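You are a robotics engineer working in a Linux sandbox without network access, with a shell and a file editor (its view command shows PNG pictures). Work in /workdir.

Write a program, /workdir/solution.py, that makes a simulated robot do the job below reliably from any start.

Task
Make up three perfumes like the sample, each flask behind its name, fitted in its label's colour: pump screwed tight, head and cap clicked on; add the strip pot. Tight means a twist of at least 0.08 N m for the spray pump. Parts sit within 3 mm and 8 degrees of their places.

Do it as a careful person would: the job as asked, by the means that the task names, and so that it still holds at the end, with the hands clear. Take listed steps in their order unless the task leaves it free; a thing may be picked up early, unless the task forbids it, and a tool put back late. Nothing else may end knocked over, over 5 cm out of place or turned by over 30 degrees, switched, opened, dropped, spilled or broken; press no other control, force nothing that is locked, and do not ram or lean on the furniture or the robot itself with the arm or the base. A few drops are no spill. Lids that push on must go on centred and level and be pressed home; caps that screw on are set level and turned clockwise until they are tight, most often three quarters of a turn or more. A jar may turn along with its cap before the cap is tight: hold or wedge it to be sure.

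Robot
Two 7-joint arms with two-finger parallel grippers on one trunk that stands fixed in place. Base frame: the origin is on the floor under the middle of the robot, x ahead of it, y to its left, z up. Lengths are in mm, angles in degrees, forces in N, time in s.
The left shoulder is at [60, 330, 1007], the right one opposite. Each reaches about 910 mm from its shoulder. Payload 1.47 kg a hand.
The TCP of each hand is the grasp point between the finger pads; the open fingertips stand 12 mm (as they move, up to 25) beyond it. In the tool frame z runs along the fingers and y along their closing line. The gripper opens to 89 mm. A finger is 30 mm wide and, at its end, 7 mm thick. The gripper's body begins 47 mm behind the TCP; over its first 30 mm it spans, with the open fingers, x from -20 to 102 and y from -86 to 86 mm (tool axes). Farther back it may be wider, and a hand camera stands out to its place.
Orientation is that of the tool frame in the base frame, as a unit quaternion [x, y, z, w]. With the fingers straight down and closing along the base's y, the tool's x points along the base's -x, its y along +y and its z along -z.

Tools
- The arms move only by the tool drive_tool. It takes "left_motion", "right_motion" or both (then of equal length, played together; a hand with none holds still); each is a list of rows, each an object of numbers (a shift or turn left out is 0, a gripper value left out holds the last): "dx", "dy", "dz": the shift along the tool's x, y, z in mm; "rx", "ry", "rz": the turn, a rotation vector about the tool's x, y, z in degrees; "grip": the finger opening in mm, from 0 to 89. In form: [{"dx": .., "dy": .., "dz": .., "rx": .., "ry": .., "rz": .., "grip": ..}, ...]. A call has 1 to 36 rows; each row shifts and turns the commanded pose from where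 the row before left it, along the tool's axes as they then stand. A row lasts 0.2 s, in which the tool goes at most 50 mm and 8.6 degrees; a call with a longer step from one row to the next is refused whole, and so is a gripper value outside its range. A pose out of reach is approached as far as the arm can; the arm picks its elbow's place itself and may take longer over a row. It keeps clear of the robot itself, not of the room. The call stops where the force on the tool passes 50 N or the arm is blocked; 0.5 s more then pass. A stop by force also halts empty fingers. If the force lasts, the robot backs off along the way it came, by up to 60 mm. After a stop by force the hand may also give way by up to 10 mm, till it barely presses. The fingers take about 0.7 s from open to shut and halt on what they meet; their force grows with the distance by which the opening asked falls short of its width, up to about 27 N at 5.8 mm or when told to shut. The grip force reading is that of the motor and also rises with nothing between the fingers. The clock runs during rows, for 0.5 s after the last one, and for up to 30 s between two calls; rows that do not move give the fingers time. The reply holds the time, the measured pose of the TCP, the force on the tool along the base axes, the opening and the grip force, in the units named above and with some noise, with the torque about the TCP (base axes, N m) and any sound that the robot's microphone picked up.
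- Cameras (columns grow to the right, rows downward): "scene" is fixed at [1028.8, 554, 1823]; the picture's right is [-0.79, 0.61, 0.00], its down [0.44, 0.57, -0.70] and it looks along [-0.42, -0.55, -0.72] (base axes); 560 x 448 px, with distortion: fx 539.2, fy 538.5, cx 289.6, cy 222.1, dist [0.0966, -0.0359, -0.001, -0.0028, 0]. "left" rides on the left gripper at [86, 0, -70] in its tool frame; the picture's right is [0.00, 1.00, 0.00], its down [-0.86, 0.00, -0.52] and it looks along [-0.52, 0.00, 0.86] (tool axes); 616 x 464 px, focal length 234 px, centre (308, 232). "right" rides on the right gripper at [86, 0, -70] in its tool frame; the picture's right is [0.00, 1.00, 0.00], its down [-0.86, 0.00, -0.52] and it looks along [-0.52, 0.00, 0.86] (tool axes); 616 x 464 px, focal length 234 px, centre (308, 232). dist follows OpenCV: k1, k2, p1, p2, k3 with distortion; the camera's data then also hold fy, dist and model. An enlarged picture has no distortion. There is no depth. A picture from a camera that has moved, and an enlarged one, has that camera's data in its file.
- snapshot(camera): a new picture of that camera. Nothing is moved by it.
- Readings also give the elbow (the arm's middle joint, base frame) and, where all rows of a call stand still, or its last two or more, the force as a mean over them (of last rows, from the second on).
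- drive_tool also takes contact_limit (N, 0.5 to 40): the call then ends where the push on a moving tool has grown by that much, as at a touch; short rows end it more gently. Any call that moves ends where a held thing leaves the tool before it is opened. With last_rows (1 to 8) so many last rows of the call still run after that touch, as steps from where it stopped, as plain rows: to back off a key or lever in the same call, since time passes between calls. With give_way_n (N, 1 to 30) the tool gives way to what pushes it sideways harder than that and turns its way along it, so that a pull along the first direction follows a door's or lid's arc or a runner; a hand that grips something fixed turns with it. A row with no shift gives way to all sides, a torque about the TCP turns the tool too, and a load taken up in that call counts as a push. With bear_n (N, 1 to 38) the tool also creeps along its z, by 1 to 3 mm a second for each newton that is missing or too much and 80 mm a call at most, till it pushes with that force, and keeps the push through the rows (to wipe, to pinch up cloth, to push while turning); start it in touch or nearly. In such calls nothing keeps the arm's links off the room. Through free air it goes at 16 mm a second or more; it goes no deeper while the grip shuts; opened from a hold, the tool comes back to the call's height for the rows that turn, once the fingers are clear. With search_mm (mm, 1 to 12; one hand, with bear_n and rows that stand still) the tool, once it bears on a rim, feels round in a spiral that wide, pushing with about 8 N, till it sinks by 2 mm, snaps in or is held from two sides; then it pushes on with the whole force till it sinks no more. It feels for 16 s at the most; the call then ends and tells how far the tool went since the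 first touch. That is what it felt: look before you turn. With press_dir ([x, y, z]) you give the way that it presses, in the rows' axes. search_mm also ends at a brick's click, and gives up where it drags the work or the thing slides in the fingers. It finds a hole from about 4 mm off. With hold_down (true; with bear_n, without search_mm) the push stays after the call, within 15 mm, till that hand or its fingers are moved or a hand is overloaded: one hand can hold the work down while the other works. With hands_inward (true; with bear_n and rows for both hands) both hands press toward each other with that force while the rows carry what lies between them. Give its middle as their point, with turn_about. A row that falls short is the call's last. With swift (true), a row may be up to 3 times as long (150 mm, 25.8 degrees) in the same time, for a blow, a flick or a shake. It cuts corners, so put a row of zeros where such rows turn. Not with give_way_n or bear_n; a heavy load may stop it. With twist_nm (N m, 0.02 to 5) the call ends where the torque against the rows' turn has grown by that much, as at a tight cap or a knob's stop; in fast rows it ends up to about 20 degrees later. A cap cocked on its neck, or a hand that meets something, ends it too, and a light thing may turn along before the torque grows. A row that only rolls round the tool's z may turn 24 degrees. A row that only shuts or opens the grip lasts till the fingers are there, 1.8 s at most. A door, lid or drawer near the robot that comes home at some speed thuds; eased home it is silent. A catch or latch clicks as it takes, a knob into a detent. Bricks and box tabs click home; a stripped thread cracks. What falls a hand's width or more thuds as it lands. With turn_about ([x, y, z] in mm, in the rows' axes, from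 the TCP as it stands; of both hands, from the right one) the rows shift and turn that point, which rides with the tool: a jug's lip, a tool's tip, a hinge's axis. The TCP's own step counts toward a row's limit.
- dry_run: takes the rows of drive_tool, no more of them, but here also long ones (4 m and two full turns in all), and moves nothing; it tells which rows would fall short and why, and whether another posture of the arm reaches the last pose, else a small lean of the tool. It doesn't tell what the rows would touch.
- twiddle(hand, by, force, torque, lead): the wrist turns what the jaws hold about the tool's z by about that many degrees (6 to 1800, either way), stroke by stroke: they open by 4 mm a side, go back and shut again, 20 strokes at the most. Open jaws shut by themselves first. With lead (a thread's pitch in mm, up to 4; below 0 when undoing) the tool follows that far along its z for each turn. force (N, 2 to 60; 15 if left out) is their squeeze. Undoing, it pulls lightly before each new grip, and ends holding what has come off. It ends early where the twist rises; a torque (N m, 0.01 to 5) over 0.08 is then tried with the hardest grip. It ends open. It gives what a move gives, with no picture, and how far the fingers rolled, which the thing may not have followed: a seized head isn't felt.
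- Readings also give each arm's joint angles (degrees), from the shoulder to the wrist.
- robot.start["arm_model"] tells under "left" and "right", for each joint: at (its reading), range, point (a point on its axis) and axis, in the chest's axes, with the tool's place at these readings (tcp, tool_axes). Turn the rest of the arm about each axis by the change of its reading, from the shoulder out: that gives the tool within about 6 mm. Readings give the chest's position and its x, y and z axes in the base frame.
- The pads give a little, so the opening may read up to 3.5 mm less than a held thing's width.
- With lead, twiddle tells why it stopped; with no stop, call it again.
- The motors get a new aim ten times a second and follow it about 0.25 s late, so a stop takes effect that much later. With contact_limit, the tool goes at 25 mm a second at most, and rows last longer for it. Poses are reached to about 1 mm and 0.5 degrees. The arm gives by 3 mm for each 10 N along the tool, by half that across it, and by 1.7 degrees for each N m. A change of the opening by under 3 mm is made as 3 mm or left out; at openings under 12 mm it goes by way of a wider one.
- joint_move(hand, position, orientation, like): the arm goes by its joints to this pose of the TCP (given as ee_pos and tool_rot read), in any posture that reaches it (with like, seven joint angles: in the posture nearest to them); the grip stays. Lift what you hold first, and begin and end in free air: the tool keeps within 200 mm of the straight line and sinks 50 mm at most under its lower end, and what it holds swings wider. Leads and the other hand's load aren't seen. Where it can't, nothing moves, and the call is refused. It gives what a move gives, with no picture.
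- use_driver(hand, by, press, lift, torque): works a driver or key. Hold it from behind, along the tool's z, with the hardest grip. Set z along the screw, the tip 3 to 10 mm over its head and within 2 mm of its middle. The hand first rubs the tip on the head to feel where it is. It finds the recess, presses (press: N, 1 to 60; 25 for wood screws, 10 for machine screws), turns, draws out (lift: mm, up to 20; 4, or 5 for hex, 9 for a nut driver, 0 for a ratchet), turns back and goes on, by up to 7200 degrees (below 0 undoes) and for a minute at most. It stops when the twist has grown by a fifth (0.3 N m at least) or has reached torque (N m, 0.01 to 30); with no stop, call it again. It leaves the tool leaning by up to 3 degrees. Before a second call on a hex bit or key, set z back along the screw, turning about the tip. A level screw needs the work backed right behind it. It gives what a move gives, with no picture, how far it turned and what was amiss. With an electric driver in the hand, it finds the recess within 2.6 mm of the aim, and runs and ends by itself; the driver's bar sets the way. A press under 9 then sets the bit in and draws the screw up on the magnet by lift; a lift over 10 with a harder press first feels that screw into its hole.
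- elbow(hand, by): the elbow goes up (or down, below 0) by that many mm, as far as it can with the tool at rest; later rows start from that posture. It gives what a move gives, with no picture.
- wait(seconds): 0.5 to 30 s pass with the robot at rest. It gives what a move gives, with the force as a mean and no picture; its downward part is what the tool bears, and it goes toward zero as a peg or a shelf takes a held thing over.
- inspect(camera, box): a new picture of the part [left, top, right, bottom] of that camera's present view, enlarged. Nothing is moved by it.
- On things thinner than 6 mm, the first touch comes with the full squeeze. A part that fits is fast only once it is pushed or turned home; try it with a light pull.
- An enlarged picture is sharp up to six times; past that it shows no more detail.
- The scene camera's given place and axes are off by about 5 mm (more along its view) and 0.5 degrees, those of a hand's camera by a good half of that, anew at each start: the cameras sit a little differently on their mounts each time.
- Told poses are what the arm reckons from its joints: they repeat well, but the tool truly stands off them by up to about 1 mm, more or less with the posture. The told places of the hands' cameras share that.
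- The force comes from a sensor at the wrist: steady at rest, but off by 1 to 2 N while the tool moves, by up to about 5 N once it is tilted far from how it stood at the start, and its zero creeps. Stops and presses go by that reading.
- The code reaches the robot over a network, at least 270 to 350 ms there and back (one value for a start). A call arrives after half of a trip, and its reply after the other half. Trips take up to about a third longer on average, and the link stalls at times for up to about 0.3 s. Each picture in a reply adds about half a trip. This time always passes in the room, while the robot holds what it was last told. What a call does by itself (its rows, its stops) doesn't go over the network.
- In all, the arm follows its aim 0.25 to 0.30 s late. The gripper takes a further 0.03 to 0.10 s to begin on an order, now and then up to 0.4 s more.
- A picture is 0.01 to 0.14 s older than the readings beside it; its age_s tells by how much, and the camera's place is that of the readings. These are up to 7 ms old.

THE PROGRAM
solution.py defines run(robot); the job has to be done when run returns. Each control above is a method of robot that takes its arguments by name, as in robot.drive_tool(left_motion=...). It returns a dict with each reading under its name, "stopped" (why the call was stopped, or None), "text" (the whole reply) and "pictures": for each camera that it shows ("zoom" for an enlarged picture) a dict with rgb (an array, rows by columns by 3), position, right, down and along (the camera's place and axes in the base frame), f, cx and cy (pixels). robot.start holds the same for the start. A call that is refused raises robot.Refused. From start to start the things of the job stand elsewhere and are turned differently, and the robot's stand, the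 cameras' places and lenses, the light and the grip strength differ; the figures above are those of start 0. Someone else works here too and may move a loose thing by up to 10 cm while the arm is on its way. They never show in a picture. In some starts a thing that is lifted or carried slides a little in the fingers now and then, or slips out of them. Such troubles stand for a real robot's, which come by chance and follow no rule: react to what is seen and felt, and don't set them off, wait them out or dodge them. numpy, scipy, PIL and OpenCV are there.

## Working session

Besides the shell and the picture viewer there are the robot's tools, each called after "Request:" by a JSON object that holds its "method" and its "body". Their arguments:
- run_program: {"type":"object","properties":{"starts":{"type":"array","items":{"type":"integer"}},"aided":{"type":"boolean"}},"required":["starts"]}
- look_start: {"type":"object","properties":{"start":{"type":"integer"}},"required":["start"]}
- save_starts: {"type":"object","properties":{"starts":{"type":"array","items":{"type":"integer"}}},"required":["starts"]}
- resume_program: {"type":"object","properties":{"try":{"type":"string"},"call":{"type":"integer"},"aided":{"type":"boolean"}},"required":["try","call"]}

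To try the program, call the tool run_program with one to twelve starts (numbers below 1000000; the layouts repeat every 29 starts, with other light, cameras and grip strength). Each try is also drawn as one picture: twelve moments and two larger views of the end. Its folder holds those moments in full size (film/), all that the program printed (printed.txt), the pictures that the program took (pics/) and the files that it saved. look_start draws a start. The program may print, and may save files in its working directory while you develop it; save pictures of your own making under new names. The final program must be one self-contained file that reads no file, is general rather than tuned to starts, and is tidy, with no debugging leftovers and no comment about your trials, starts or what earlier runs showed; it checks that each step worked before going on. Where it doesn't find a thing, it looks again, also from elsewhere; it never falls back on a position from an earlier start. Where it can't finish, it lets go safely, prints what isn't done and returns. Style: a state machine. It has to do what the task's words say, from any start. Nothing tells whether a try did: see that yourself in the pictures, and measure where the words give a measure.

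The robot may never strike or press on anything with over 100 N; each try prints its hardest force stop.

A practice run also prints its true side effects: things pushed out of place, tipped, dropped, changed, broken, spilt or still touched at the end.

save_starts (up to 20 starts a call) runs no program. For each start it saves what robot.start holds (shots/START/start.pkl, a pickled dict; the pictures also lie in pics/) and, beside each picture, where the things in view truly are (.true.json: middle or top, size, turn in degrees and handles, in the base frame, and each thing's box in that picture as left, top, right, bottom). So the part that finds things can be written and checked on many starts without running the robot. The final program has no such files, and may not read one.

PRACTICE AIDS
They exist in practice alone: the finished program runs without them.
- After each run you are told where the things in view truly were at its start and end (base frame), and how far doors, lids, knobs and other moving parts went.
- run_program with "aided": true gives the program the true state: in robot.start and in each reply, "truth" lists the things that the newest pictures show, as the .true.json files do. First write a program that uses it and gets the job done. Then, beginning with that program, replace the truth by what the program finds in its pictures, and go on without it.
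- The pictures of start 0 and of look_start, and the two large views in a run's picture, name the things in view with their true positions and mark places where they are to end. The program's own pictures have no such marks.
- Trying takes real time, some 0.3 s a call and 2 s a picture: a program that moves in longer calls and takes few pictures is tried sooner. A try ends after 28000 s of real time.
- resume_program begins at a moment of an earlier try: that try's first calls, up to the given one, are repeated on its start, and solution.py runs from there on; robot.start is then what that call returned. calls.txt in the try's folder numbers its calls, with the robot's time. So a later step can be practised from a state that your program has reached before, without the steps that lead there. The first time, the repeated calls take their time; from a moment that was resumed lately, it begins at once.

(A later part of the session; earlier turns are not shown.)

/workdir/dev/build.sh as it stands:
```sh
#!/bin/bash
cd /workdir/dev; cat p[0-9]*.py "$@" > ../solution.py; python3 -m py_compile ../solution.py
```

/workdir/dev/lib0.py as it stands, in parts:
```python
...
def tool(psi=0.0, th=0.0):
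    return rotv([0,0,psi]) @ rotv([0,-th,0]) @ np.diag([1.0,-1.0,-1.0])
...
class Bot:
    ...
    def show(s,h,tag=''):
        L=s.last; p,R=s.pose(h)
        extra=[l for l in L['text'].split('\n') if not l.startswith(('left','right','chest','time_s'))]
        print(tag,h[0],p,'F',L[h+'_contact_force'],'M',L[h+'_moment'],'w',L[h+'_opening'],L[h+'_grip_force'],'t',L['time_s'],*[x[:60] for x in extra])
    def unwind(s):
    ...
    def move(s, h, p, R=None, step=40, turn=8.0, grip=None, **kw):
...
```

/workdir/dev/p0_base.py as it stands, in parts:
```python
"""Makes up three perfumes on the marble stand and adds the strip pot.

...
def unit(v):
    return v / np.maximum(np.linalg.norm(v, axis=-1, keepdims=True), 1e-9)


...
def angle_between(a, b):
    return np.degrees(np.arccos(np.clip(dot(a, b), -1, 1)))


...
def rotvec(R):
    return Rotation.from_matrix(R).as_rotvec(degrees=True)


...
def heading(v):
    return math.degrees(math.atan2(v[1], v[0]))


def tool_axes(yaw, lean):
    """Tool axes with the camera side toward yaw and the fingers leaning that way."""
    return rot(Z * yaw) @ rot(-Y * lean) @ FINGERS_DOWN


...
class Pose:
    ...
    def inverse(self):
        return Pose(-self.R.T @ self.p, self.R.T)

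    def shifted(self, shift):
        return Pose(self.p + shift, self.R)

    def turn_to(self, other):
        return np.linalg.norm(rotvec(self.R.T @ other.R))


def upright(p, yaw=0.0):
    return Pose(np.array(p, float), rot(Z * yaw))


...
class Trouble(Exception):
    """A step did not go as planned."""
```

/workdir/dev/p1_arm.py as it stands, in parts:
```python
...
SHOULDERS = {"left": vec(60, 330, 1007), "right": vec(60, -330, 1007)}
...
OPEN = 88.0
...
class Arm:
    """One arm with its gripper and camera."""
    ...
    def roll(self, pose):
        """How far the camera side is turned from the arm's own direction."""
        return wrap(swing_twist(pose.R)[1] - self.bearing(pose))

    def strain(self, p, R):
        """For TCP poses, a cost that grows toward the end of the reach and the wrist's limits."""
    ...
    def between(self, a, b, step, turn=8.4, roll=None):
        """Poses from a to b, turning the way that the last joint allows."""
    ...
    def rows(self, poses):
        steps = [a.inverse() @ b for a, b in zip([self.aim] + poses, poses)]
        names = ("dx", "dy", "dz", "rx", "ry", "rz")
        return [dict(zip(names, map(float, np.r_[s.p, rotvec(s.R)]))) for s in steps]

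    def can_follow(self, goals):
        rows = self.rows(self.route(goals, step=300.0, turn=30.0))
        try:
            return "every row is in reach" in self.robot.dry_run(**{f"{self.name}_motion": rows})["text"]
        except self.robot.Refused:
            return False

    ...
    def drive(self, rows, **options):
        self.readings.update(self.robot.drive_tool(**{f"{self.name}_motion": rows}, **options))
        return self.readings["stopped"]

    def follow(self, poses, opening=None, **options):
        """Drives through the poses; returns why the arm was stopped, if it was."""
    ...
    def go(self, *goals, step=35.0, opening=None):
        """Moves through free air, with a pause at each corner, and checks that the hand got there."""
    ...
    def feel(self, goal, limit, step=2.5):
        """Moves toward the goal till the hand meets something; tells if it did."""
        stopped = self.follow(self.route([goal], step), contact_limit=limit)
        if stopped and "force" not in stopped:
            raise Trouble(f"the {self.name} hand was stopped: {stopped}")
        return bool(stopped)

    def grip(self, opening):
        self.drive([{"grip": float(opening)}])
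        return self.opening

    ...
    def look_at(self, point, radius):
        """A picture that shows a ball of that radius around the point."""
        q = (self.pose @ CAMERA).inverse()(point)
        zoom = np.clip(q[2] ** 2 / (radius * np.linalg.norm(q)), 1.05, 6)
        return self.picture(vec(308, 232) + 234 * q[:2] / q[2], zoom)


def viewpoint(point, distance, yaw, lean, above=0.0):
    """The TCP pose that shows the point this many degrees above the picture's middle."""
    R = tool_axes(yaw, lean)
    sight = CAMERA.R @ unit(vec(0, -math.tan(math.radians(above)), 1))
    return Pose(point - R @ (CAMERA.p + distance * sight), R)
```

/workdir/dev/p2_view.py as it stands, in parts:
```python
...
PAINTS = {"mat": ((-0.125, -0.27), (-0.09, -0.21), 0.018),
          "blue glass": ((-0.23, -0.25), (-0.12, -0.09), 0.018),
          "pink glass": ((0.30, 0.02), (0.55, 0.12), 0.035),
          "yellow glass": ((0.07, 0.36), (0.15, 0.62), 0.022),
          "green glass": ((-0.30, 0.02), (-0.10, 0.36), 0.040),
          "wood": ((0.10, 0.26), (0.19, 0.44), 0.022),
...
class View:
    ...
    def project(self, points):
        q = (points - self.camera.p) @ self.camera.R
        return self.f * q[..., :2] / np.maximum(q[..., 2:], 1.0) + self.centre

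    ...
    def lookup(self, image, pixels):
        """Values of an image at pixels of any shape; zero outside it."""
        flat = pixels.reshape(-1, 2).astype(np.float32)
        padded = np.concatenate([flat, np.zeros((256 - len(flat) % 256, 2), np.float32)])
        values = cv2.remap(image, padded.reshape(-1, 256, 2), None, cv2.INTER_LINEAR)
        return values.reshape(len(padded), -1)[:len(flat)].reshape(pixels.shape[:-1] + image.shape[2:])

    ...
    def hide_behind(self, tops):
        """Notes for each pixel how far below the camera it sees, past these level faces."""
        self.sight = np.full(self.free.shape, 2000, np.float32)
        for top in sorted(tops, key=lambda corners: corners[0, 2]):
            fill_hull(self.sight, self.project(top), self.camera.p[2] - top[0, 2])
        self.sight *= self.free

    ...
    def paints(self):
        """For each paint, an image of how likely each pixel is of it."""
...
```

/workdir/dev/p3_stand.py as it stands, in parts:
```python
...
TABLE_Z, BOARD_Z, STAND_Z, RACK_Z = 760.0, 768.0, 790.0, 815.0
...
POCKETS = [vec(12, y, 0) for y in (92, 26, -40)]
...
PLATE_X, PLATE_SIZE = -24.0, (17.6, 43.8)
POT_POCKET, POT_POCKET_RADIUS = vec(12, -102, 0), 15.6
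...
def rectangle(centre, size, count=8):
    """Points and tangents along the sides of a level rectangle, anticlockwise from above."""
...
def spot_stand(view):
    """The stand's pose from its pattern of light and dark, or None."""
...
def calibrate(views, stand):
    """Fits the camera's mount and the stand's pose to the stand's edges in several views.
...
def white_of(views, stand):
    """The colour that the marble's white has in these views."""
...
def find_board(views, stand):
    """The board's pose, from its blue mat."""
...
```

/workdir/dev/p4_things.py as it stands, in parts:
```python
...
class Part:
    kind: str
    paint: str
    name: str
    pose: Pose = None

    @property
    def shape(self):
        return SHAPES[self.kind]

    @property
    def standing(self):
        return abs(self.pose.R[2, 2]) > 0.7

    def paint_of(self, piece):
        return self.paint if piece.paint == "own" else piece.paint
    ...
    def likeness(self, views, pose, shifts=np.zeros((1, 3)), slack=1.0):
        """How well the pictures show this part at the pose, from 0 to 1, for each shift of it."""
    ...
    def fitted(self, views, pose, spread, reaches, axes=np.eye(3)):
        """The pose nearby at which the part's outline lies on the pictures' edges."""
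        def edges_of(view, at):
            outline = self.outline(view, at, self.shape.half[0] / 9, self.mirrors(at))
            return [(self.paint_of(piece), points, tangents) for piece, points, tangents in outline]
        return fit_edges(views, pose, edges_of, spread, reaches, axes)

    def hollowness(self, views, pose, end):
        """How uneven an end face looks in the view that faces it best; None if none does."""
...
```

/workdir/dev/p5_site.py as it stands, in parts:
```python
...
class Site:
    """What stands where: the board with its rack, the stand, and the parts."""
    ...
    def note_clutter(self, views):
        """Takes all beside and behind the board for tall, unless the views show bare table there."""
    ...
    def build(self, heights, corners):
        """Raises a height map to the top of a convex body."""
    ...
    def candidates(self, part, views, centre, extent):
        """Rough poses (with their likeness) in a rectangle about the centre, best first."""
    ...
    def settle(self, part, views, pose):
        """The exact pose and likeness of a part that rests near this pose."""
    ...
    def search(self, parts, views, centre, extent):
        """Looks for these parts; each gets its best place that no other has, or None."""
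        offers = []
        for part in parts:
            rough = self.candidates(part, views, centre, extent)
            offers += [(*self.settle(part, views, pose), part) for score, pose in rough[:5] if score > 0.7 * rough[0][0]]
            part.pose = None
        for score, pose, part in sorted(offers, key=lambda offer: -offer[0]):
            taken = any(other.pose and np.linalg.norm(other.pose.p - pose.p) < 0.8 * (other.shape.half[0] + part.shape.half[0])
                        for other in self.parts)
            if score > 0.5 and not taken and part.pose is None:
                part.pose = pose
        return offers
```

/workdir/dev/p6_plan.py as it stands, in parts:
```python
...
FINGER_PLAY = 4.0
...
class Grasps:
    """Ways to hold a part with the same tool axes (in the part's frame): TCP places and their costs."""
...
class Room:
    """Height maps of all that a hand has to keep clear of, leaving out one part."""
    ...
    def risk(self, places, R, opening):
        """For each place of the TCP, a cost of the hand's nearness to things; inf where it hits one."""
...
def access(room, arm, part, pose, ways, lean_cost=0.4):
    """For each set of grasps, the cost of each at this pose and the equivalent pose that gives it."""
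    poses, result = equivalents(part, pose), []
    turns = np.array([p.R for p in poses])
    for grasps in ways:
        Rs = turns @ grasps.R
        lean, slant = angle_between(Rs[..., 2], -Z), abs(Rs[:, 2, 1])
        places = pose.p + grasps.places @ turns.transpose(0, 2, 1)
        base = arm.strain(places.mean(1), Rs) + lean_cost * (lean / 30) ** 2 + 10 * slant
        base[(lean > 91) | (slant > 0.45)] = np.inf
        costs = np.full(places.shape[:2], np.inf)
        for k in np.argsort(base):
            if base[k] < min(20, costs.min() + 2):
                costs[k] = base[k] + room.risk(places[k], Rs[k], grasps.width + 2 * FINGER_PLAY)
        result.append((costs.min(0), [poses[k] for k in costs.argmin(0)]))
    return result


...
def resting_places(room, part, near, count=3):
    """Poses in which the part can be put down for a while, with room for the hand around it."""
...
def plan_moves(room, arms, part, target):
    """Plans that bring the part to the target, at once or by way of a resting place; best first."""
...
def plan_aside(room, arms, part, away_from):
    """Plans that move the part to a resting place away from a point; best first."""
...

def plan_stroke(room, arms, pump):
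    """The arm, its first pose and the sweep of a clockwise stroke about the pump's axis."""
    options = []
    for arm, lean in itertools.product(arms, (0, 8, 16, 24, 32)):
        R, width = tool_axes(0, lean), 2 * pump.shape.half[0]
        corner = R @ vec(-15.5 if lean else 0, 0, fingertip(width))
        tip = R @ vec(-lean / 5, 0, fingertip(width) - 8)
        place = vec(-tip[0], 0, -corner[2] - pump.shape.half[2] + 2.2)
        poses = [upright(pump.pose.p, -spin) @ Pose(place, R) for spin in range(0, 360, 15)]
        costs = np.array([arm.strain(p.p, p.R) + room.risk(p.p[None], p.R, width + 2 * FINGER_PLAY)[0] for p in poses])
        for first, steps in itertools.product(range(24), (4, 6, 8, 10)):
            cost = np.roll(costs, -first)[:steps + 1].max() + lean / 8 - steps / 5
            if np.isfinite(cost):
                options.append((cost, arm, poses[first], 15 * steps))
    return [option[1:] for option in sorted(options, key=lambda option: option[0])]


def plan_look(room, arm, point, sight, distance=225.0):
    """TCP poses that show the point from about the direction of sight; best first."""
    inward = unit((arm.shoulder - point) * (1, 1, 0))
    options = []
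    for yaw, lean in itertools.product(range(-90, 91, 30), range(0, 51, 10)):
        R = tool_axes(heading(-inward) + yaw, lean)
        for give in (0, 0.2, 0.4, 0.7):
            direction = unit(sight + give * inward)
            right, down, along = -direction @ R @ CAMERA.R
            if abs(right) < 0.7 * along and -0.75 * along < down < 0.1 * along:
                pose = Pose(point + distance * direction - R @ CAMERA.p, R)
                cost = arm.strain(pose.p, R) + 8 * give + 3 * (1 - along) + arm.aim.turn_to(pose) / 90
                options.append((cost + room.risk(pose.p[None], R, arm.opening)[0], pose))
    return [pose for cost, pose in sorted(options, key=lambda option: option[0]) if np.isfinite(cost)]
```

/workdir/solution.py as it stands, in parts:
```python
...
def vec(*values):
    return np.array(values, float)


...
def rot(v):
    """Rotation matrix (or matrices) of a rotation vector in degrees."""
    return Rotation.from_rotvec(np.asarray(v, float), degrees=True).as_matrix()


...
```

```bash
cd /workdir/dev && python3 - <<'E'
import re
s=open('p6_plan.py').read()
s=s.replace("""        base = arm.strain(places.mean(1), Rs) + lean_cost * (lean / 30) ** 2 + 10 * slant
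""","""        strain = np.max([arm.strain(places.mean(1) + Z * lift, Rs) for lift in (0, 80)], 0)
        base = strain + lean_cost * (lean / 30) ** 2 + 10 * slant
""")
s=s.replace("""                options.append((cost + room.risk(pose.p[None], R, arm.opening)[0], pose))
""","""                ray = point + np.arange(6, 100, 3.0)[:, None] * direction
                cost += 5 * np.any(room.site.height(room.tight, ray) > ray[:, 2])
                options.append((cost + room.risk(pose.p[None], R, arm.opening)[0], pose))
""")
s=s.replace('''def plan_stroke(''','''def plan_rest(room, arm, part, held, width):
    """Poses of the hand that put down the part that it holds; best first."""
    grasp = held.inverse()
    ways = [Grasps(grasp.R, width, grasp.p[None], np.zeros(1))]
    options = [access(room, arm, part, rest, ways)[0] for rest in resting_places(room, part, arm.pose.p, 4)]
    return [poses[0] @ grasp for costs, poses in sorted(options, key=lambda option: option[0][0]) if np.isfinite(costs[0])]


def plan_stroke(''')
open('p6_plan.py','w').write(s)

s=open('p4_things.py').read()
s=s.replace("""    name: str
    pose: Pose = None
""","""    name: str
    pose: Pose = None
    hints: list = field(default_factory=list)
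    decoys: list = field(default_factory=list)
""")
open('p4_things.py','w').write(s)

s=open('p5_site.py').read()
s=s.replace("""            rough = self.candidates(part, views, centre, extent)
            offers += [(*self.settle(part, views, pose), part) for score, pose in rough[:5] if score > 0.7 * rough[0][0]]
""","""            rough = [(score, pose) for score, pose in self.candidates(part, views, centre, extent)
                     if all(np.linalg.norm(pose.p - decoy) > 12 for decoy in part.decoys)]
            poses = part.hints + [pose for score, pose in rough[:5] if score > 0.7 * rough[0][0]]
            offers += [(*self.settle(part, views, pose), part) for pose in poses]
""")
open('p5_site.py','w').write(s)
E
cat > p7_job.py <<'E'

# ---------------------------------------------------------------- the job

COLOURS = ("gold", "black", "red")
GLASSES = ("yellow glass", "blue glass", "pink glass")
# The height of a part's middle over the stand: when it is set on, and when it is home.
HEIGHTS = {"flask": (12, 12), "pump": (51.3, 45.3), "head": (67.5, 62), "cap": (69, 57), "pot": (11, 11)}
THREAD_PITCH, TWIST = 2.0, 0.15
MAX_TRIES = 8


class State(Enum):
    SURVEY = auto()
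    SCAN = auto()
    CHOOSE = auto()
    LOOK = auto()
    PLAN = auto()
    PICK = auto()
    CARRY = auto()
    SET = auto()
    PRESS = auto()
    RELEASE = auto()
    SCREW = auto()
    CHECK = auto()
    RECOVER = auto()
    FINISH = auto()
    END = auto()


@dataclass(eq=False)
class Step:
    """Bringing one part home. It is set on at entry and ends at seat."""
    part: Part
    entry: Pose
    seat: Pose
    after: "Step" = None
    done: bool = False
    tries: int = 0

    @property
    def rank(self):
        return list(HEIGHTS).index(self.part.kind)

    def reached(self, pose):
        """Whether a part at this pose is at its place, home or not."""
        off = pose.p - self.seat.p
        return np.hypot(*off[:2]) < 4 and -3 < off[2] < 16 and pose.R[2, 2] > 0.98


def best_match(views, patches):
    """Gives each of three patches (points, normal) another of the three colours."""
    shares = np.zeros((3, 3))
    for row, faces in zip(shares, patches):
        for view, (points, normal) in itertools.product(views, faces):
            facing = max(unit(view.camera.p - points.mean(0)) @ normal - 0.15, 0)
            row += [facing * view.lookup(view.paints[colour], view.project(points)).mean() for colour in COLOURS]
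        row /= row.sum() + 1e-6
    return [COLOURS[k] for k in max(itertools.permutations(range(3)), key=lambda order: shares[range(3), order].sum())]


def label_faces(flask):
    points = np.array([(13, y, z) for y in range(-12, 13, 3) for z in range(-12, 13, 3)], float)
    return [(flask.pose(points * (side, 1, 1)), side * flask.pose.R[:, 0]) for side in (1, -1)]


def raised(pose, level):
    return pose.shifted(Z * max(level - pose.p[2], 0))


class Job:
    """The state machine. Each state is a method that returns the next state."""

    def __init__(self, robot):
        self.robot, self.readings = robot, dict(robot.start)
        self.arms = [Arm(robot, name, self.readings) for name in SHOULDERS]
        self.site, self.steps, self.scans = None, [], 0
        self.step = self.part = self.move = self.arm = self.held = None
        self.views = []

    def run(self):
        state = State.SURVEY
        while state is not State.END:
            try:
                state = getattr(self, state.name.lower())()
            except (Trouble, self.robot.Refused) as trouble:
                print(f"{state.name.lower()}: {trouble}")
                state = {State.RECOVER: State.FINISH, State.FINISH: State.END}.get(state, State.RECOVER)

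    # -- moving about

    def load(self):
        return np.zeros((0, 3)) if self.held is None else self.held(self.part.shape.corners)

    def hover(self, room, pose, opening):
        return raised(pose, room.level([pose], opening, self.load()))

    def way(self, arm, room, start, goal, opening):
        """Corners of a way up, over everything and down to the goal."""
        level = room.level([start] + arm.between(start, goal, 12), opening, self.load())
        return [raised(start, level), raised(goal, level), goal]

    def travel(self, arm, goal, opening=None):
        """Takes the hand to the goal, if need be by way of a pose nearer the shoulder; tells if it can."""
        room, wide = Room(self.site), max(arm.opening, opening or 0)
        direct = self.way(arm, room, arm.aim, goal, wide)
        middle = (direct[0].p + direct[1].p) / 2
        inward = unit((arm.shoulder - middle) * (1, 1, 0))
        easy = Pose(vec(*(middle + 90 * inward)[:2], max(middle[2], 960)), tool_axes(heading(-inward), 0))
        detour = self.way(arm, room, arm.aim, easy, wide) + self.way(arm, room, easy, goal, wide)
        for corners in (direct, detour):
            corners = [b for a, b in zip([arm.aim] + corners, corners) if np.linalg.norm(a.p - b.p) + a.turn_to(b) > 0.01]
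            if not corners or arm.can_follow(corners):
                self.use(arm)
                arm.go(*corners or [goal], opening=opening)
                return True
        return False

    def park(self, arm):
        rest = Pose(vec(340, 470 * arm.side, 1080), tool_axes(0, 0))
        if np.linalg.norm(arm.aim.p - rest.p) > 20 or arm.aim.turn_to(rest) > 20:
            if self.site is None:
                arm.go(rest)
            elif not self.travel(arm, rest):
                self.readings.update(self.robot.joint_move(
                    hand=arm.name, position=rest.p.tolist(), orientation=Rotation.from_matrix(rest.R).as_quat().tolist()))
                arm.aim = arm.pose

    def use(self, arm):
        """Makes this the working arm, with the other one out of the way."""
        other, self.arm = self.arm, arm
        if other not in (None, arm):
            self.arm = other
            self.park(other)
            self.arm = arm

    # -- looking

    def picture(self, point, radius):
        view = self.arm.look_at(point, radius)
        view.hide_behind(self.site.tops)
        return view

    def close_up(self, part, pose):
        return self.picture(pose.p, np.linalg.norm(part.shape.corners, axis=1).max() + 14)

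    def face(self, point, sight, without):
        """Brings a camera to where it sees the point from about that direction; tells if it can."""
        room = Room(self.site, without)
        for arm in sorted(self.arms, key=lambda arm: np.linalg.norm(arm.shoulder - point) - 60 * (arm is self.arm)):
            if any(self.travel(arm, pose) for pose in plan_look(room, arm, point, sight)[:4]):
                return True
        return False

    def stand_views(self, arm, stand):
        """Views of the stand from five sides."""
        point, views = stand.p + Y * 25 * arm.side, []
        for turn, distance in ((0, 200), (-45, 170), (45, 170), (-85 * arm.side, 190), (85 * arm.side, 190)):
            yaw = heading(point - arm.shoulder) + turn
            pose = min((viewpoint(point, distance, yaw, lean, 12) for lean in (20, 31, 40)), key=lambda p: arm.strain(p.p, p.R))
            if arm.can_follow([pose]):
                arm.go(pose, opening=30.0)
                views.append(arm.picture((308, 175), 1.33))
        return views

    def survey_views(self, arm, stand):
        """Views of this arm's half of the board, from other places each time."""
        views, shift = [], (self.scans > 1) * 45 * vec(math.cos(2.4 * self.scans), math.sin(2.4 * self.scans), 0)
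        for x, y in ((-37, 130), (-37, 300), (-127, 230), (60, 215)):
            pose = viewpoint(vec(*stand.p[:2], BOARD_Z) + (x, y * arm.side, 0) + shift, 300, 0, 31)
            if self.site is None and arm.can_follow([pose]):
                arm.go(pose, opening=OPEN)
            elif self.site is None or not self.travel(arm, pose, OPEN):
                continue
            views.append(arm.picture((308, 145 + 50 * (x > 0)), 1.6))
        return views

    def search(self, parts, views):
        for view in views:
            view.hide_behind(self.site.tops)
        self.site.search(parts, views, self.site.board.p + 50 * X, (190, 470))

    # -- the states

    def survey(self):
        """Finds the stand, the board and the parts, and calibrates the hands' cameras on the stand."""
        self.site, self.scans = None, self.scans + 1
        for arm in self.arms:
            self.park(arm)
        self.use(self.arms[0])
        for y in (100, -50, 250):
            self.arm.go(viewpoint(vec(580, y, STAND_Z), 330, 0, 31))
            stand = spot_stand(self.arm.picture((308, 232), 1.0))
            if stand:
                break
        else:
            raise Trouble("the stand was not found")
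        stands, views = [], []
        for arm in self.arms:
            self.use(arm)
            close, wide = self.stand_views(arm, stand), self.survey_views(arm, stand)
            arm.mount, seen, quality = calibrate(close + wide, stand)
            if quality < 0.4:
                raise Trouble("the pictures of the stand do not agree")
            arm.white = white_of(close + wide, seen)
            for view in wide:
                view.white = arm.white
                view.hide_behind([])
            stands.append(seen)
            views += wide
        stand = upright(np.mean([s.p for s in stands], 0), np.mean([heading(s.R[:, 0]) for s in stands]))
        for arm, seen in zip(self.arms, stands):
            arm.bias = seen.p - stand.p
        self.site = site = Site(stand, find_board(views, stand))
        site.note_clutter(views)
        flasks = [Part("flask", glass, f"{glass} flask") for glass in GLASSES]
        fittings = {(kind, colour): Part(kind, colour, f"{colour} {kind}") for kind in ("pump", "head", "cap") for colour in COLOURS}
        pot = Part("pot", "pink", "strip pot")
        site.parts = [*flasks, *fittings.values(), pot, Part("sample", "green glass", "sample")]
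        self.search(site.parts, views)
        if not all(flask.pose for flask in flasks):
            raise Trouble("not all flasks were found")
        plates = best_match(views, [[(stand(rectangle(vec(PLATE_X, p[1], 0), vec(*PLATE_SIZE) - 4)[0]), Z)] for p in POCKETS])
        for flask, colour in zip(flasks, best_match(views, [label_faces(flask) for flask in flasks])):
            self.add_steps([flask] + [fittings[kind, colour] for kind in ("pump", "head", "cap")], POCKETS[plates.index(colour)])
        self.add_steps([pot], POT_POCKET)
        return State.CHOOSE

    def add_steps(self, parts, pocket):
        step = None
        for part in parts:
            step = Step(part, *(self.site.stand @ upright(pocket + Z * z) for z in HEIGHTS[part.kind]), after=step)
            self.steps.append(step)

    def scan(self):
        """Looks anew for all parts that are not home."""
        self.scans += 1
        views = []
        for arm in sorted(self.arms, key=lambda arm: arm is not self.arm):
            views += self.survey_views(arm, self.site.stand)
        home = [step.part for step in self.steps if step.done]
        self.search([part for part in self.site.parts if part not in home], views)
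        return State.CHOOSE

    def choose(self):
        """Takes up the next step: flasks, pumps, heads, caps, and then the pot."""
        ready = [s for s in self.steps if not s.done and s.tries < MAX_TRIES and (s.after is None or s.after.done)]
        if not ready:
            return State.FINISH
        self.step = min(ready, key=lambda step: (step.rank, step.tries))
        self.step.tries += 1
        self.part = self.step.part
        return State.LOOK if self.part.pose else State.SCAN

    def look(self):
        """Takes a close look at the part: where exactly it is, and which of its ends is open."""
        part = self.part
        if not self.face(part.pose.p, Z, part):
            raise Trouble(f"no camera gets to the {part.name}")
        self.views = [self.close_up(part, part.pose)]
        if part.kind in ("head", "cap") and not part.standing:
            for end in (1, -1):
                axis = end * part.pose.R[:, 2]
                if self.face(part.pose.p + axis * part.shape.half[2], unit(axis + Z), part):
                    self.views.append(self.close_up(part, part.pose))
        score, pose = self.site.settle(part, self.views, part.pose)
        note("look", part, score, pose.p - part.pose.p)
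        if score < 0.5:
            print(f"the {part.name} is not where it was seen")
            part.decoys = [part.pose.p]
            return State.SCAN
        if part.kind in ("head", "cap"):
            top, bottom = (part.hollowness(self.views, pose, end) for end in (1, -1))
            note("ends", part, top, bottom)
            if (HOLLOW if top is None else top) > (HOLLOW if bottom is None else bottom):
                pose = pose @ Pose(np.zeros(3), rot(X * 180))
        part.pose = pose
        if self.step.reached(pose) and part is self.step.part and part.kind in ("flask", "pump", "pot"):
            return State.SCREW if part.kind == "pump" else State.CHECK
        return State.PLAN

    def plan(self):
        """Chooses the arm and the grasp; where there is none, a part in the way is moved first."""
        part, step = self.part, self.step
        room = Room(self.site, part)
        if part is step.part:
            plans = plan_moves(room, self.arms, part, step.entry)
        else:
            plans = plan_aside(room, self.arms, part, step.part.pose.p)
        room = Room(self.site)
        for plan in plans[:12]:
            pick, put = plan.start @ plan.grasp, plan.goal @ plan.grasp
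            over = self.hover(room, pick, plan.opening)
            self.held = plan.grasp.inverse()
            onward = self.way(plan.arm, Room(self.site, part), pick, put, plan.width)
            self.held = None
            if plan.arm.can_follow([over, pick, *onward]) and self.travel(plan.arm, over, plan.opening):
                self.move = plan
                note("plan", part, plans.index(plan), plan)
                return State.PICK
        loose = [s.part for s in self.steps if not s.done and s.part.pose and s.part is not step.part]
        near = [p for p in loose if np.linalg.norm(p.pose.p - step.part.pose.p) < 80]
        if part is step.part and step.tries > 1 and near:
            self.part = sorted(near, key=lambda p: np.linalg.norm(p.pose.p - part.pose.p))[step.tries % len(near) - 1]
            return State.LOOK
        print(f"there is no way to take the {part.name} now")
        return State.CHOOSE

    def pick(self):
        """Goes down around the part, looking before each stage, and takes hold of it."""
        arm, part, plan = self.arm, self.part, self.move
        start = plan.start
        for stage in ("over", "around"):
            self.views = self.views[-3:] + [self.close_up(part, start)]
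            score, seen = self.site.settle(part, self.views[-1:], start)
            note(stage, part, score, seen.p - start.p, start.turn_to(seen))
            if score < 0.45 or np.linalg.norm(seen.p - start.p) > 5:
                raise Trouble(f"the {part.name} has moved")
            if stage == "over":
                start = part.fitted(self.views, start, vec(3, 3, 0.2, 0.2, 0.2, 1e-3 if part.shape.round and part.standing else 5), (1.5, 1))
                if arm.feel(start @ plan.grasp, 5.0, step=4.5):
                    raise Trouble(f"the hand met something beside the {part.name}")
        width = arm.grip(0)
        note("grip", part, width, plan.width)
        if not -4 < width - plan.width < 2:
            raise Trouble(f"the {part.name} is not between the fingers")
        held, nominal = arm.pose.inverse() @ start, plan.grasp.inverse()
        self.held = Pose(vec(held.p[0], nominal.p[1], held.p[2]), rot(Y * rotvec(held.R @ nominal.R.T)[1]) @ nominal.R)
        part.pose, part.decoys = None, []
        self.feel_held("taken")
        return State.CARRY

    def feel_held(self, tag):
        """Checks that the part is still held, and where it now sits between the fingers."""
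        arm, part = self.arm, self.part
        if abs(arm.opening - self.move.width) > 4:
            raise Trouble(f"the {part.name} has slipped")
        view = self.close_up(part, arm.pose @ self.held)
        pose = view.tool @ self.held
        seen = part.fitted([view], pose, vec(3, 1, 3, 0.3, 6, 0.3), (3, 2, 1), view.tool.R)
        held = view.tool.inverse() @ seen
        note(tag, part, part.likeness([view], seen)[0], held.p - self.held.p, rotvec(held.R @ self.held.R.T)[1], self.held)

    def goal(self):
        """The hand's pose that brings the held part to its goal."""
        return self.move.goal.shifted(self.arm.bias) @ self.held.inverse()

    def carry(self):
        if not self.travel(self.arm, self.hover(Room(self.site), self.goal(), self.arm.opening)):
            raise Trouble(f"there is no way for the {self.part.name}")
        return State.SET

    def set(self):
        """Lowers the part till it touches; if that is too early, tries again a little aside."""
        arm, room = self.arm, Room(self.site)
        if self.move.final:
            self.part.hints = [self.step.entry, self.step.seat]
        for attempt in range(9):
            self.feel_held("hover")
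            aside = rot(Z * 137.5 * attempt) @ X * 0.8 * math.sqrt(attempt)
            goal = self.goal().shifted(aside)
            over = self.hover(room, goal, arm.opening)
            arm.go(over)
            self.tare = arm.read("contact_force")
            touched = arm.feel(goal.shifted(-6 * Z), 4.0)
            gap = arm.pose.p[2] - goal.p[2]
            note("set", self.part, touched, arm.pose.p - goal.p, arm.read("contact_force") - self.tare)
            if gap < 2.5:
                return State.PRESS if self.move.final and self.part.kind in ("head", "cap") else State.RELEASE
            arm.go(over)
        raise Trouble(f"the {self.part.name} does not go in")

    def press(self):
        """Presses the head or the cap straight down till it clicks."""
        arm, line = self.arm, self.arm.pose
        for _ in range(16):
            now = arm.pose
            arm.aim, rows = (lambda aim: (aim, arm.rows([aim])))(
                Pose(arm.aim.p + (line.p - now.p) * (1, 1, 0) - 2 * Z, line.R @ now.R.T @ arm.aim.R))
            stopped = arm.drive(rows)
            force = arm.read("contact_force") - self.tare
            clicked = "snap" in self.readings["text"]
            note("press", self.part, arm.pose.p - self.goal().p, force, clicked)
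            if stopped:
                arm.aim = arm.pose
            if stopped or clicked or force[2] > 34:
                break
        arm.go(Pose(vec(*line.p[:2], arm.pose.p[2] + 0.3), line.R))
        if not clicked:
            raise Trouble(f"the {self.part.name} did not click")
        return State.RELEASE

    def release(self):
        """Lets go of the part and lifts the hand clear."""
        arm, part = self.arm, self.part
        part.pose, self.held = self.move.goal, None
        arm.grip(self.move.opening)
        arm.go(self.hover(Room(self.site), arm.aim, arm.opening), step=15)
        if not self.move.final:
            self.part = self.step.part
            return State.LOOK
        return State.SCREW if part.kind == "pump" else State.CHECK

    def screw(self):
        """Turns the pump clockwise, stroke by stroke, till the twist tells that it is tight."""
        part, step = self.part, self.step
        part.pose = step.seat
        width = 2 * part.shape.half[0]
        opening = width + 2 * FINGER_PLAY
        for arm, first, sweep in plan_stroke(Room(self.site, part), self.arms, part)[:40:4]:
            axis = upright(step.seat.p + arm.bias)
            grasp = upright(step.seat.p).inverse() @ first

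            def hand(turn, height):
                return axis @ upright(Z * height, -turn) @ grasp

            over = self.hover(Room(self.site), hand(0, 6), opening)
            if arm.can_follow([over, hand(0, 6), hand(sweep / 2, 0), hand(sweep, 0)]) and self.travel(arm, over, opening):
                break
        else:
            raise Trouble(f"no hand can turn the {part.name}")
        height, turns = step.entry.p[2] - step.seat.p[2], np.linspace(0, sweep, math.ceil(sweep / 8) + 1)
        if arm.feel(hand(0, height), 5.0, step=4.5):
            raise Trouble(f"the hand met something beside the {part.name}")
        total, tight = 0, 0
        while tight < 2:
            if total > 1700 or abs(arm.grip(0) - width) > 3:
                raise Trouble(f"the {part.name} does not get tight")
            stopped = arm.follow([hand(t, max(height - t * THREAD_PITCH / 360, 0)) for t in turns[1:]], twist_nm=TWIST)
            turn = (heading(first.R[:, 1]) - heading(arm.pose.R[:, 1]) + 20) % 360 - 20
            total, height = total + turn, max(height - turn * THREAD_PITCH / 360, 0)
            note("stroke", part, turn, total, stopped, arm.read("moment"), arm.read("contact_force"))
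            tight = tight + 1 if stopped and (not tight or turn < 40) else 0
            arm.grip(opening)
            if tight < 2 and arm.follow([hand(t, height) for t in turns[::-1] if t < turn + 4] + [hand(0, height)]):
                raise Trouble(f"the hand met something beside the {part.name}")
        arm.go(self.hover(Room(self.site), arm.aim, opening), step=15)
        return State.CHECK

    def check(self):
        """Looks whether the part is home."""
        part, seat = self.part, self.step.seat
        view = self.close_up(part, seat)
        seen = part.fitted([view], seat, vec(2, 2, 1, 1, 1, 2), (2.5, 1.5, 1))
        score = part.likeness([view], seen)[0]
        note("check", part, score, seen.p - seat.p)
        part.pose, self.step.done = seat, True
        return State.CHOOSE

    def recover(self):
        """Puts down what the hand holds, lifts the hand clear, and looks at everything anew."""
        if not self.steps:
            return State.SURVEY if self.scans < 3 else State.FINISH
        arm, room = self.arm, Room(self.site)
        arm.aim = arm.pose
        if self.held is not None and abs(arm.opening - self.move.width) < 4:
            arm.go(self.hover(room, arm.aim, arm.opening), step=15)
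            for goal in plan_rest(room, arm, self.part, self.held, self.move.width)[:6]:
                if self.travel(arm, self.hover(room, goal, arm.opening)):
                    arm.feel(goal.shifted(-10 * Z), 4.0)
                    self.part.pose = arm.pose @ self.held
                    break
        self.held = None
        if arm.read("grip_force") > 5:
            arm.grip(min(arm.opening + 2 * FINGER_PLAY, OPEN))
        arm.go(raised(arm.aim, max(Room(self.site).level([arm.aim], arm.opening, self.load()), arm.aim.p[2] + 30)), step=15)
        return State.SCAN

    def finish(self):
        for arm in sorted(self.arms, key=lambda arm: arm is not self.arm):
            self.park(arm)
        undone = [step.part.name for step in self.steps if not step.done] if self.steps else ["anything"]
        print("not done: " + ", ".join(undone) if undone else "done: three perfumes and the strip pot are on the stand")
        return State.END


HOLLOW = 0.09


def run(robot):
    Job(robot).run()
E
cat > dbg.py <<'E'

import pickle, time, traceback
LOG=[]; NOTES=[]; CALLS=[]
class Spy:
    def __init__(s,robot):
        s.r=robot; s.start=robot.start; s.Refused=robot.Refused; s.last=robot.start; s.n=0
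    def __getattr__(s,name):
        def call(**kw):
            s.n+=1
            r=getattr(s.r,name)(**kw)
            if 'time_s' in r and 'left_ee_pos' in r: s.last=r
            read={k:v for k,v in s.last.items() if k not in('pictures','text','truth','arm_model')}
            extra=' | '.join(l for l in r['text'].split('\n') if not l.startswith(('left','right','chest','time_s')))
            CALLS.append(dict(n=s.n,name=name,kw={k:(len(v) if 'motion' in k else v) for k,v in kw.items()},read=read,extra=extra[:400],state=STATE[0],
                aims={a.name:(a.aim.p,a.aim.R) for a in JOB[0].arms} if JOB else None))
            if r.get('pictures'):
                pic=dict(list(r['pictures'].values())[0]); pic['jpg']=cv2.imencode('.jpg',pic.pop('rgb')[...,::-1],[cv2.IMWRITE_JPEG_QUALITY,97,cv2.IMWRITE_JPEG_SAMPLING_FACTOR,cv2.IMWRITE_JPEG_SAMPLING_FACTOR_444])[1]
                a=[a for a in JOB[0].arms if a.name==kw.get('camera')]
                LOG.append(dict(n=s.n,tag=STATE[0],hand=kw.get('camera'),pic=pic,truth=r.get('truth'),read=read))
            return r
        return call
STATE=['']; JOB=[]
def plain(v):
    if isinstance(v,Pose): return ('pose',v.p,v.R)
    if isinstance(v,Part): return v.name
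    if isinstance(v,Plan):
        f=lambda h:'%d/%d'%(angle_between(h.R[:,2],-Z),v.arm.roll(h))
        return '%s%.1f %s>%s w%d%s'%(v.arm.name[0],v.cost,f(v.start@v.grasp),f(v.goal@v.grasp),v.width,'' if v.final else ' REST')
    return v
def note(*a):
    NOTES.append((JOB[0].robot.n,len(LOG)-1)+tuple(plain(v) for v in a))
def run(robot):
    job=Job(Spy(robot)); JOB.append(job)
    for st in State:
        f=getattr(job,st.name.lower(),None)
        if f:
            def g(f=f,st=st):
                STATE[0]=st.name.lower()+' '+(job.part.name if job.part else '')
                try: return f()
                except (Trouble,robot.Refused) as e:
                    note('TROUBLE',st.name,str(e)); print('[%d]'%job.robot.n,end=' '); raise
            setattr(job,st.name.lower(),g)
    try: job.run()
    except Exception: print(traceback.format_exc()[-900:])
    print('calls',job.robot.n,'t',job.readings['time_s'],'cpu %.0f'%time.process_time())
    s=job.site
    pickle.dump(dict(log=LOG,notes=NOTES,calls=CALLS,cal={a.name:(a.mount,a.white,a.bias) for a in job.arms},
        site=s and dict(stand=plain(s.stand),board=plain(s.board),parts=[(p.kind,p.paint,p.name,plain(p.pose)) for p in s.parts])),open('log.pkl','wb'))
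E
cat > nt.py <<'E'
import sys,pickle,glob,numpy as np
# nt.py run start [filters]: print notes
def fmt(v):
    if isinstance(v,tuple): return ''
    if isinstance(v,np.ndarray): return '['+' '.join('%.1f'%x if abs(v).max()>0.6 else '%.2f'%x for x in v)+']'
    if isinstance(v,(float,np.floating)): return '%.2f'%v
    return str(v)[:70]
for d in sorted(glob.glob('/workdir/runs/%s_start%s'%(sys.argv[1],sys.argv[2]))):
    L=pickle.load(open(d+'/log.pkl','rb')); print('==',d[-8:])
    for n in L['notes']:
        s='%d/%d '%n[:2]+' '.join(fmt(v) for v in n[2:])
        if len(sys.argv)<4 or any(f in s for f in sys.argv[3:]): print(s)
E
./build.sh dbg.py && echo ok
```

```text
ok
```

Request:
{"method": "run_program", "body": {"starts": [6,3,2,1], "aided": true}}

```text
start 6: the program ran to its end; ended at 1475 s after 860 calls; force stops 0; side effects: none; picture: runs/016_start6/film.png
truly, at the start (base frame, mm): iris flask middle [615.0, 140.0, 799.0], turned -75.0 degrees; cedar flask middle [685.0, 140.0, 799.0], turned -110.0 degrees; rose flask middle [545.0, 140.0, 799.0], turned -82.0 degrees; strip pot middle [516.0, -346.0, 809.0], turned 78.0 degrees; spray pump middle [684.0, -240.0, 805.0], turned -90.0 degrees; spray head middle [538.0, -305.0, 774.0], turned -90.0 degrees; flask cap middle [685.0, 218.0, 786.0], turned -90.0 degrees; spray pump middle [535.0, -266.0, 779.0], turned 84.0 degrees; spray head middle [588.0, -305.0, 774.0], turned -90.0 degrees; flask cap middle [615.0, 218.0, 786.0], turned -90.0 degrees; spray pump middle [631.0, -265.0, 779.0], turned 140.0 degrees; spray head middle [638.0, -305.0, 774.0], turned -90.0 degrees; flask cap middle [545.0, 218.0, 786.0], turned -90.0 degrees; perfume stand middle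 [593.0, -50.0, 779.0], turned -90.0 degrees; craft board middle [615.0, -50.0, 787.0], turned -90.0 degrees; sample spray middle [702.0, -18.0, 818.0], turned -90.0 degrees
truly, at the end (base frame, mm): iris flask middle [604.0, 41.0, 807.0], turned -90.0 degrees; cedar flask middle [604.0, -24.0, 807.0], turned 89.0 degrees; rose flask middle [604.0, -90.0, 807.0], turned -89.0 degrees; strip pot middle [604.0, -152.0, 817.0], turned -163.0 degrees; spray pump middle [604.0, 41.0, 819.0], turned -109.0 degrees; spray head middle [604.0, 41.0, 852.0], turned -128.0 degrees; flask cap middle [604.0, 41.0, 847.0], turned -105.0 degrees; flask cap middle [604.0, -24.0, 847.0], turned -126.0 degrees; flask cap middle [604.0, -90.0, 847.0], turned -94.0 degrees
truly, parts that move: palette lid turns from 0 (shut) to 115 (open) degrees: -0 at the start, -0 to -0 on the way, -0 at the end; right bench drawer slides from 0 (shut) to 280 (open) mm: 0 at the start, 0 to 0 on the way, 0 at the end; face brush head turns from 0 (shut) to 360 (open) degrees: 0 at the start, 0 to 0 on the way, 0 at the end; left bench drawer slides from 0 (shut) to 280 (open) mm: 0 at the start, 0 to 0 on the way, 0 at the end
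[196] pick: the black pump has moved
[236] pick: the red pump has moved
[274] pick: the black pump has moved
[312] pick: the red pump has moved
[350] pick: the black pump has moved
[390] pick: the red pump has moved
[429] pick: the black pump has moved
[467] pick: the red pump has moved
done: three perfumes and the strip pot are on the stand
calls 860 t 1474.7 cpu 190

start 3: the program ran to its end; ended at 1130 s after 664 calls; force stops 0; side effects: none; picture: runs/016_start3/film.png
truly, at the start (base frame, mm): iris flask middle [666.0, 190.0, 799.0], turned -75.0 degrees; cedar flask middle [720.0, 209.0, 799.0], turned 30.0 degrees; rose flask middle [596.0, 190.0, 799.0], turned -82.0 degrees; strip pot middle [674.0, -367.0, 801.0], turned 82.0 degrees; spray pump middle [733.0, -190.0, 805.0], turned -90.0 degrees; spray head middle [580.0, -240.0, 774.0], turned 156.0 degrees; flask cap middle [736.0, 268.0, 786.0], turned -90.0 degrees; spray pump middle [597.0, -190.0, 805.0], turned -90.0 degrees; spray head middle [640.0, -240.0, 774.0], turned -26.0 degrees; flask cap middle [662.0, 287.0, 782.0], turned 9.0 degrees; spray pump middle [665.0, -190.0, 805.0], turned -90.0 degrees; spray head middle [687.0, -255.0, 774.0], turned -90.0 degrees; flask cap middle [582.0, 279.0, 782.0], turned -157.0 degrees; perfume stand middle [642.0, 0.0, 779.0], turned -90.0 degrees; craft board middle [665.0, 0.0, 787.0], turned -90.0 degrees; sample spray middle [753.0, 32.0, 818.0], turned -90.0 degrees
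truly, at the end (base frame, mm): iris flask middle [655.0, 92.0, 807.0], turned -90.0 degrees; cedar flask middle [655.0, 26.0, 807.0], turned 90.0 degrees; rose flask middle [655.0, -40.0, 807.0], turned -90.0 degrees; strip pot middle [656.0, -103.0, 817.0], turned -144.0 degrees; spray pump middle [655.0, 92.0, 819.0], turned -100.0 degrees; spray head middle [655.0, 92.0, 852.0], turned -56.0 degrees; flask cap middle [655.0, 92.0, 847.0], turned -176.0 degrees; spray pump middle [655.0, 26.0, 819.0], turned -130.0 degrees; flask cap middle [655.0, 26.0, 847.0], turned -140.0 degrees; spray pump middle [655.0, -40.0, 819.0], turned -15.0 degrees; flask cap middle [655.0, -40.0, 847.0], turned -137.0 degrees
truly, parts that move: palette lid turns from 0 (shut) to 115 (open) degrees: -0 at the start, -0 to -0 on the way, -0 at the end; right bench drawer slides from 0 (shut) to 280 (open) mm: 0 at the start, 0 to 0 on the way, 0 at the end; left bench drawer slides from 0 (shut) to 280 (open) mm: 0 at the start, 0 to 0 on the way, 0 at the end
[153] screw: no hand can turn the gold pump
[211] screw: no hand can turn the black pump
[411] carry: there is no way for the gold head
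done: three perfumes and the strip pot are on the stand
calls 664 t 1129.8 cpu 86

start 2: the program ran to its end; ended at 1271 s after 732 calls; force stops 0; side effects: none; picture: runs/016_start2/film.png
truly, at the start (base frame, mm): iris flask middle [715.0, 90.0, 799.0], turned -75.0 degrees; cedar flask middle [799.0, 93.0, 799.0], turned -9.0 degrees; rose flask middle [645.0, 90.0, 799.0], turned -82.0 degrees; strip pot middle [633.0, -393.0, 809.0], turned 82.0 degrees; spray pump middle [784.0, -290.0, 805.0], turned -90.0 degrees; spray head middle [638.0, -355.0, 774.0], turned -90.0 degrees; flask cap middle [785.0, 168.0, 786.0], turned -90.0 degrees; spray pump middle [648.0, -290.0, 805.0], turned -90.0 degrees; spray head middle [688.0, -355.0, 774.0], turned -90.0 degrees; flask cap middle [734.0, 171.0, 782.0], turned -144.0 degrees; spray pump middle [716.0, -290.0, 805.0], turned -90.0 degrees; spray head middle [738.0, -355.0, 774.0], turned -90.0 degrees; flask cap middle [641.0, 151.0, 782.0], turned 174.0 degrees
truly, at the end (base frame, mm): iris flask middle [705.0, -9.0, 807.0], turned -90.0 degrees; cedar flask middle [704.0, -74.0, 807.0], turned -90.0 degrees; rose flask middle [704.0, -140.0, 807.0], turned -90.0 degrees; strip pot middle [705.0, -201.0, 817.0], turned 54.0 degrees; spray pump middle [705.0, -9.0, 819.0], turned -72.0 degrees; spray head middle [705.0, -9.0, 852.0], turned -144.0 degrees; flask cap middle [705.0, -9.0, 847.0], turned -180.0 degrees; spray pump middle [704.0, -74.0, 819.0], turned -96.0 degrees; flask cap middle [704.0, -74.0, 847.0], turned -166.0 degrees; spray pump middle [704.0, -140.0, 819.0], turned 33.0 degrees; flask cap middle [704.0, -140.0, 847.0], turned -94.0 degrees
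truly, parts that move: palette lid turns from 0 (shut) to 115 (open) degrees: -0 at the start, -0 to -0 on the way, -0 at the end; right bench drawer slides from 0 (shut) to 280 (open) mm: 0 at the start, 0 to 0 on the way, 0 at the end; left bench drawer slides from 0 (shut) to 280 (open) mm: 0 at the start, 0 to 0 on the way, 0 at the end
[474] press: the gold cap did not click
[677] set: the strip pot does not go in
done: three perfumes and the strip pot are on the stand
calls 732 t 1271.2 cpu 62

start 1: the program ran to its end; ended at 1305 s after 774 calls; force stops 0; side effects: none; picture: runs/016_start1/film.png
truly, at the start (base frame, mm): iris flask middle [648.0, 195.0, 799.0], turned 26.0 degrees; cedar flask middle [736.0, 190.0, 799.0], turned -110.0 degrees; rose flask middle [596.0, 190.0, 799.0], turned -82.0 degrees; strip pot middle [650.0, -304.0, 809.0], turned -115.0 degrees; spray pump middle [733.0, -190.0, 805.0], turned -90.0 degrees; spray head middle [587.0, -255.0, 774.0], turned -90.0 degrees; flask cap middle [736.0, 268.0, 786.0], turned -90.0 degrees; spray pump middle [611.0, -163.0, 779.0], turned 46.0 degrees; spray head middle [653.0, -241.0, 774.0], turned 77.0 degrees; flask cap middle [666.0, 268.0, 786.0], turned -90.0 degrees; spray pump middle [665.0, -190.0, 805.0], turned -90.0 degrees; spray head middle [687.0, -255.0, 774.0], turned -90.0 degrees; flask cap middle [605.0, 256.0, 782.0], turned 95.0 degrees
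truly, at the end (base frame, mm): iris flask middle [655.0, 91.0, 807.0], turned -90.0 degrees; cedar flask middle [655.0, 25.0, 807.0], turned -90.0 degrees; rose flask middle [655.0, -41.0, 807.0], turned -90.0 degrees; strip pot middle [654.0, -103.0, 817.0], turned -86.0 degrees; spray pump middle [655.0, 91.0, 819.0], turned -135.0 degrees; spray head middle [655.0, 91.0, 853.0], turned 21.0 degrees; flask cap middle [655.0, 91.0, 847.0], turned 173.0 degrees; spray pump middle [655.0, 25.0, 819.0], turned 134.0 degrees; flask cap middle [655.0, 25.0, 847.0], turned 94.0 degrees; spray pump middle [655.0, -41.0, 819.0], turned 0.0 degrees; flask cap middle [655.0, -41.0, 847.0], turned -177.0 degrees
truly, parts that move: palette lid turns from 0 (shut) to 115 (open) degrees: -0 at the start, -0 to -0 on the way, -0 at the end; right bench drawer slides from 0 (shut) to 280 (open) mm: 0 at the start, 0 to 0 on the way, 0 at the end; face brush head turns from 0 (shut) to 360 (open) degrees: 0 at the start, 0 to 0 on the way, 0 at the end; left bench drawer slides from 0 (shut) to 280 (open) mm: 0 at the start, 0 to 0 on the way, 0 at the end
[165] screw: no hand can turn the gold pump
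the gold pump is not where it was seen
[431] carry: there is no way for the gold head
[584] pick: the black cap has moved
[683] press: the black cap did not click
done: three perfumes and the strip pot are on the stand
calls 774 t 1305.3 cpu 94
```

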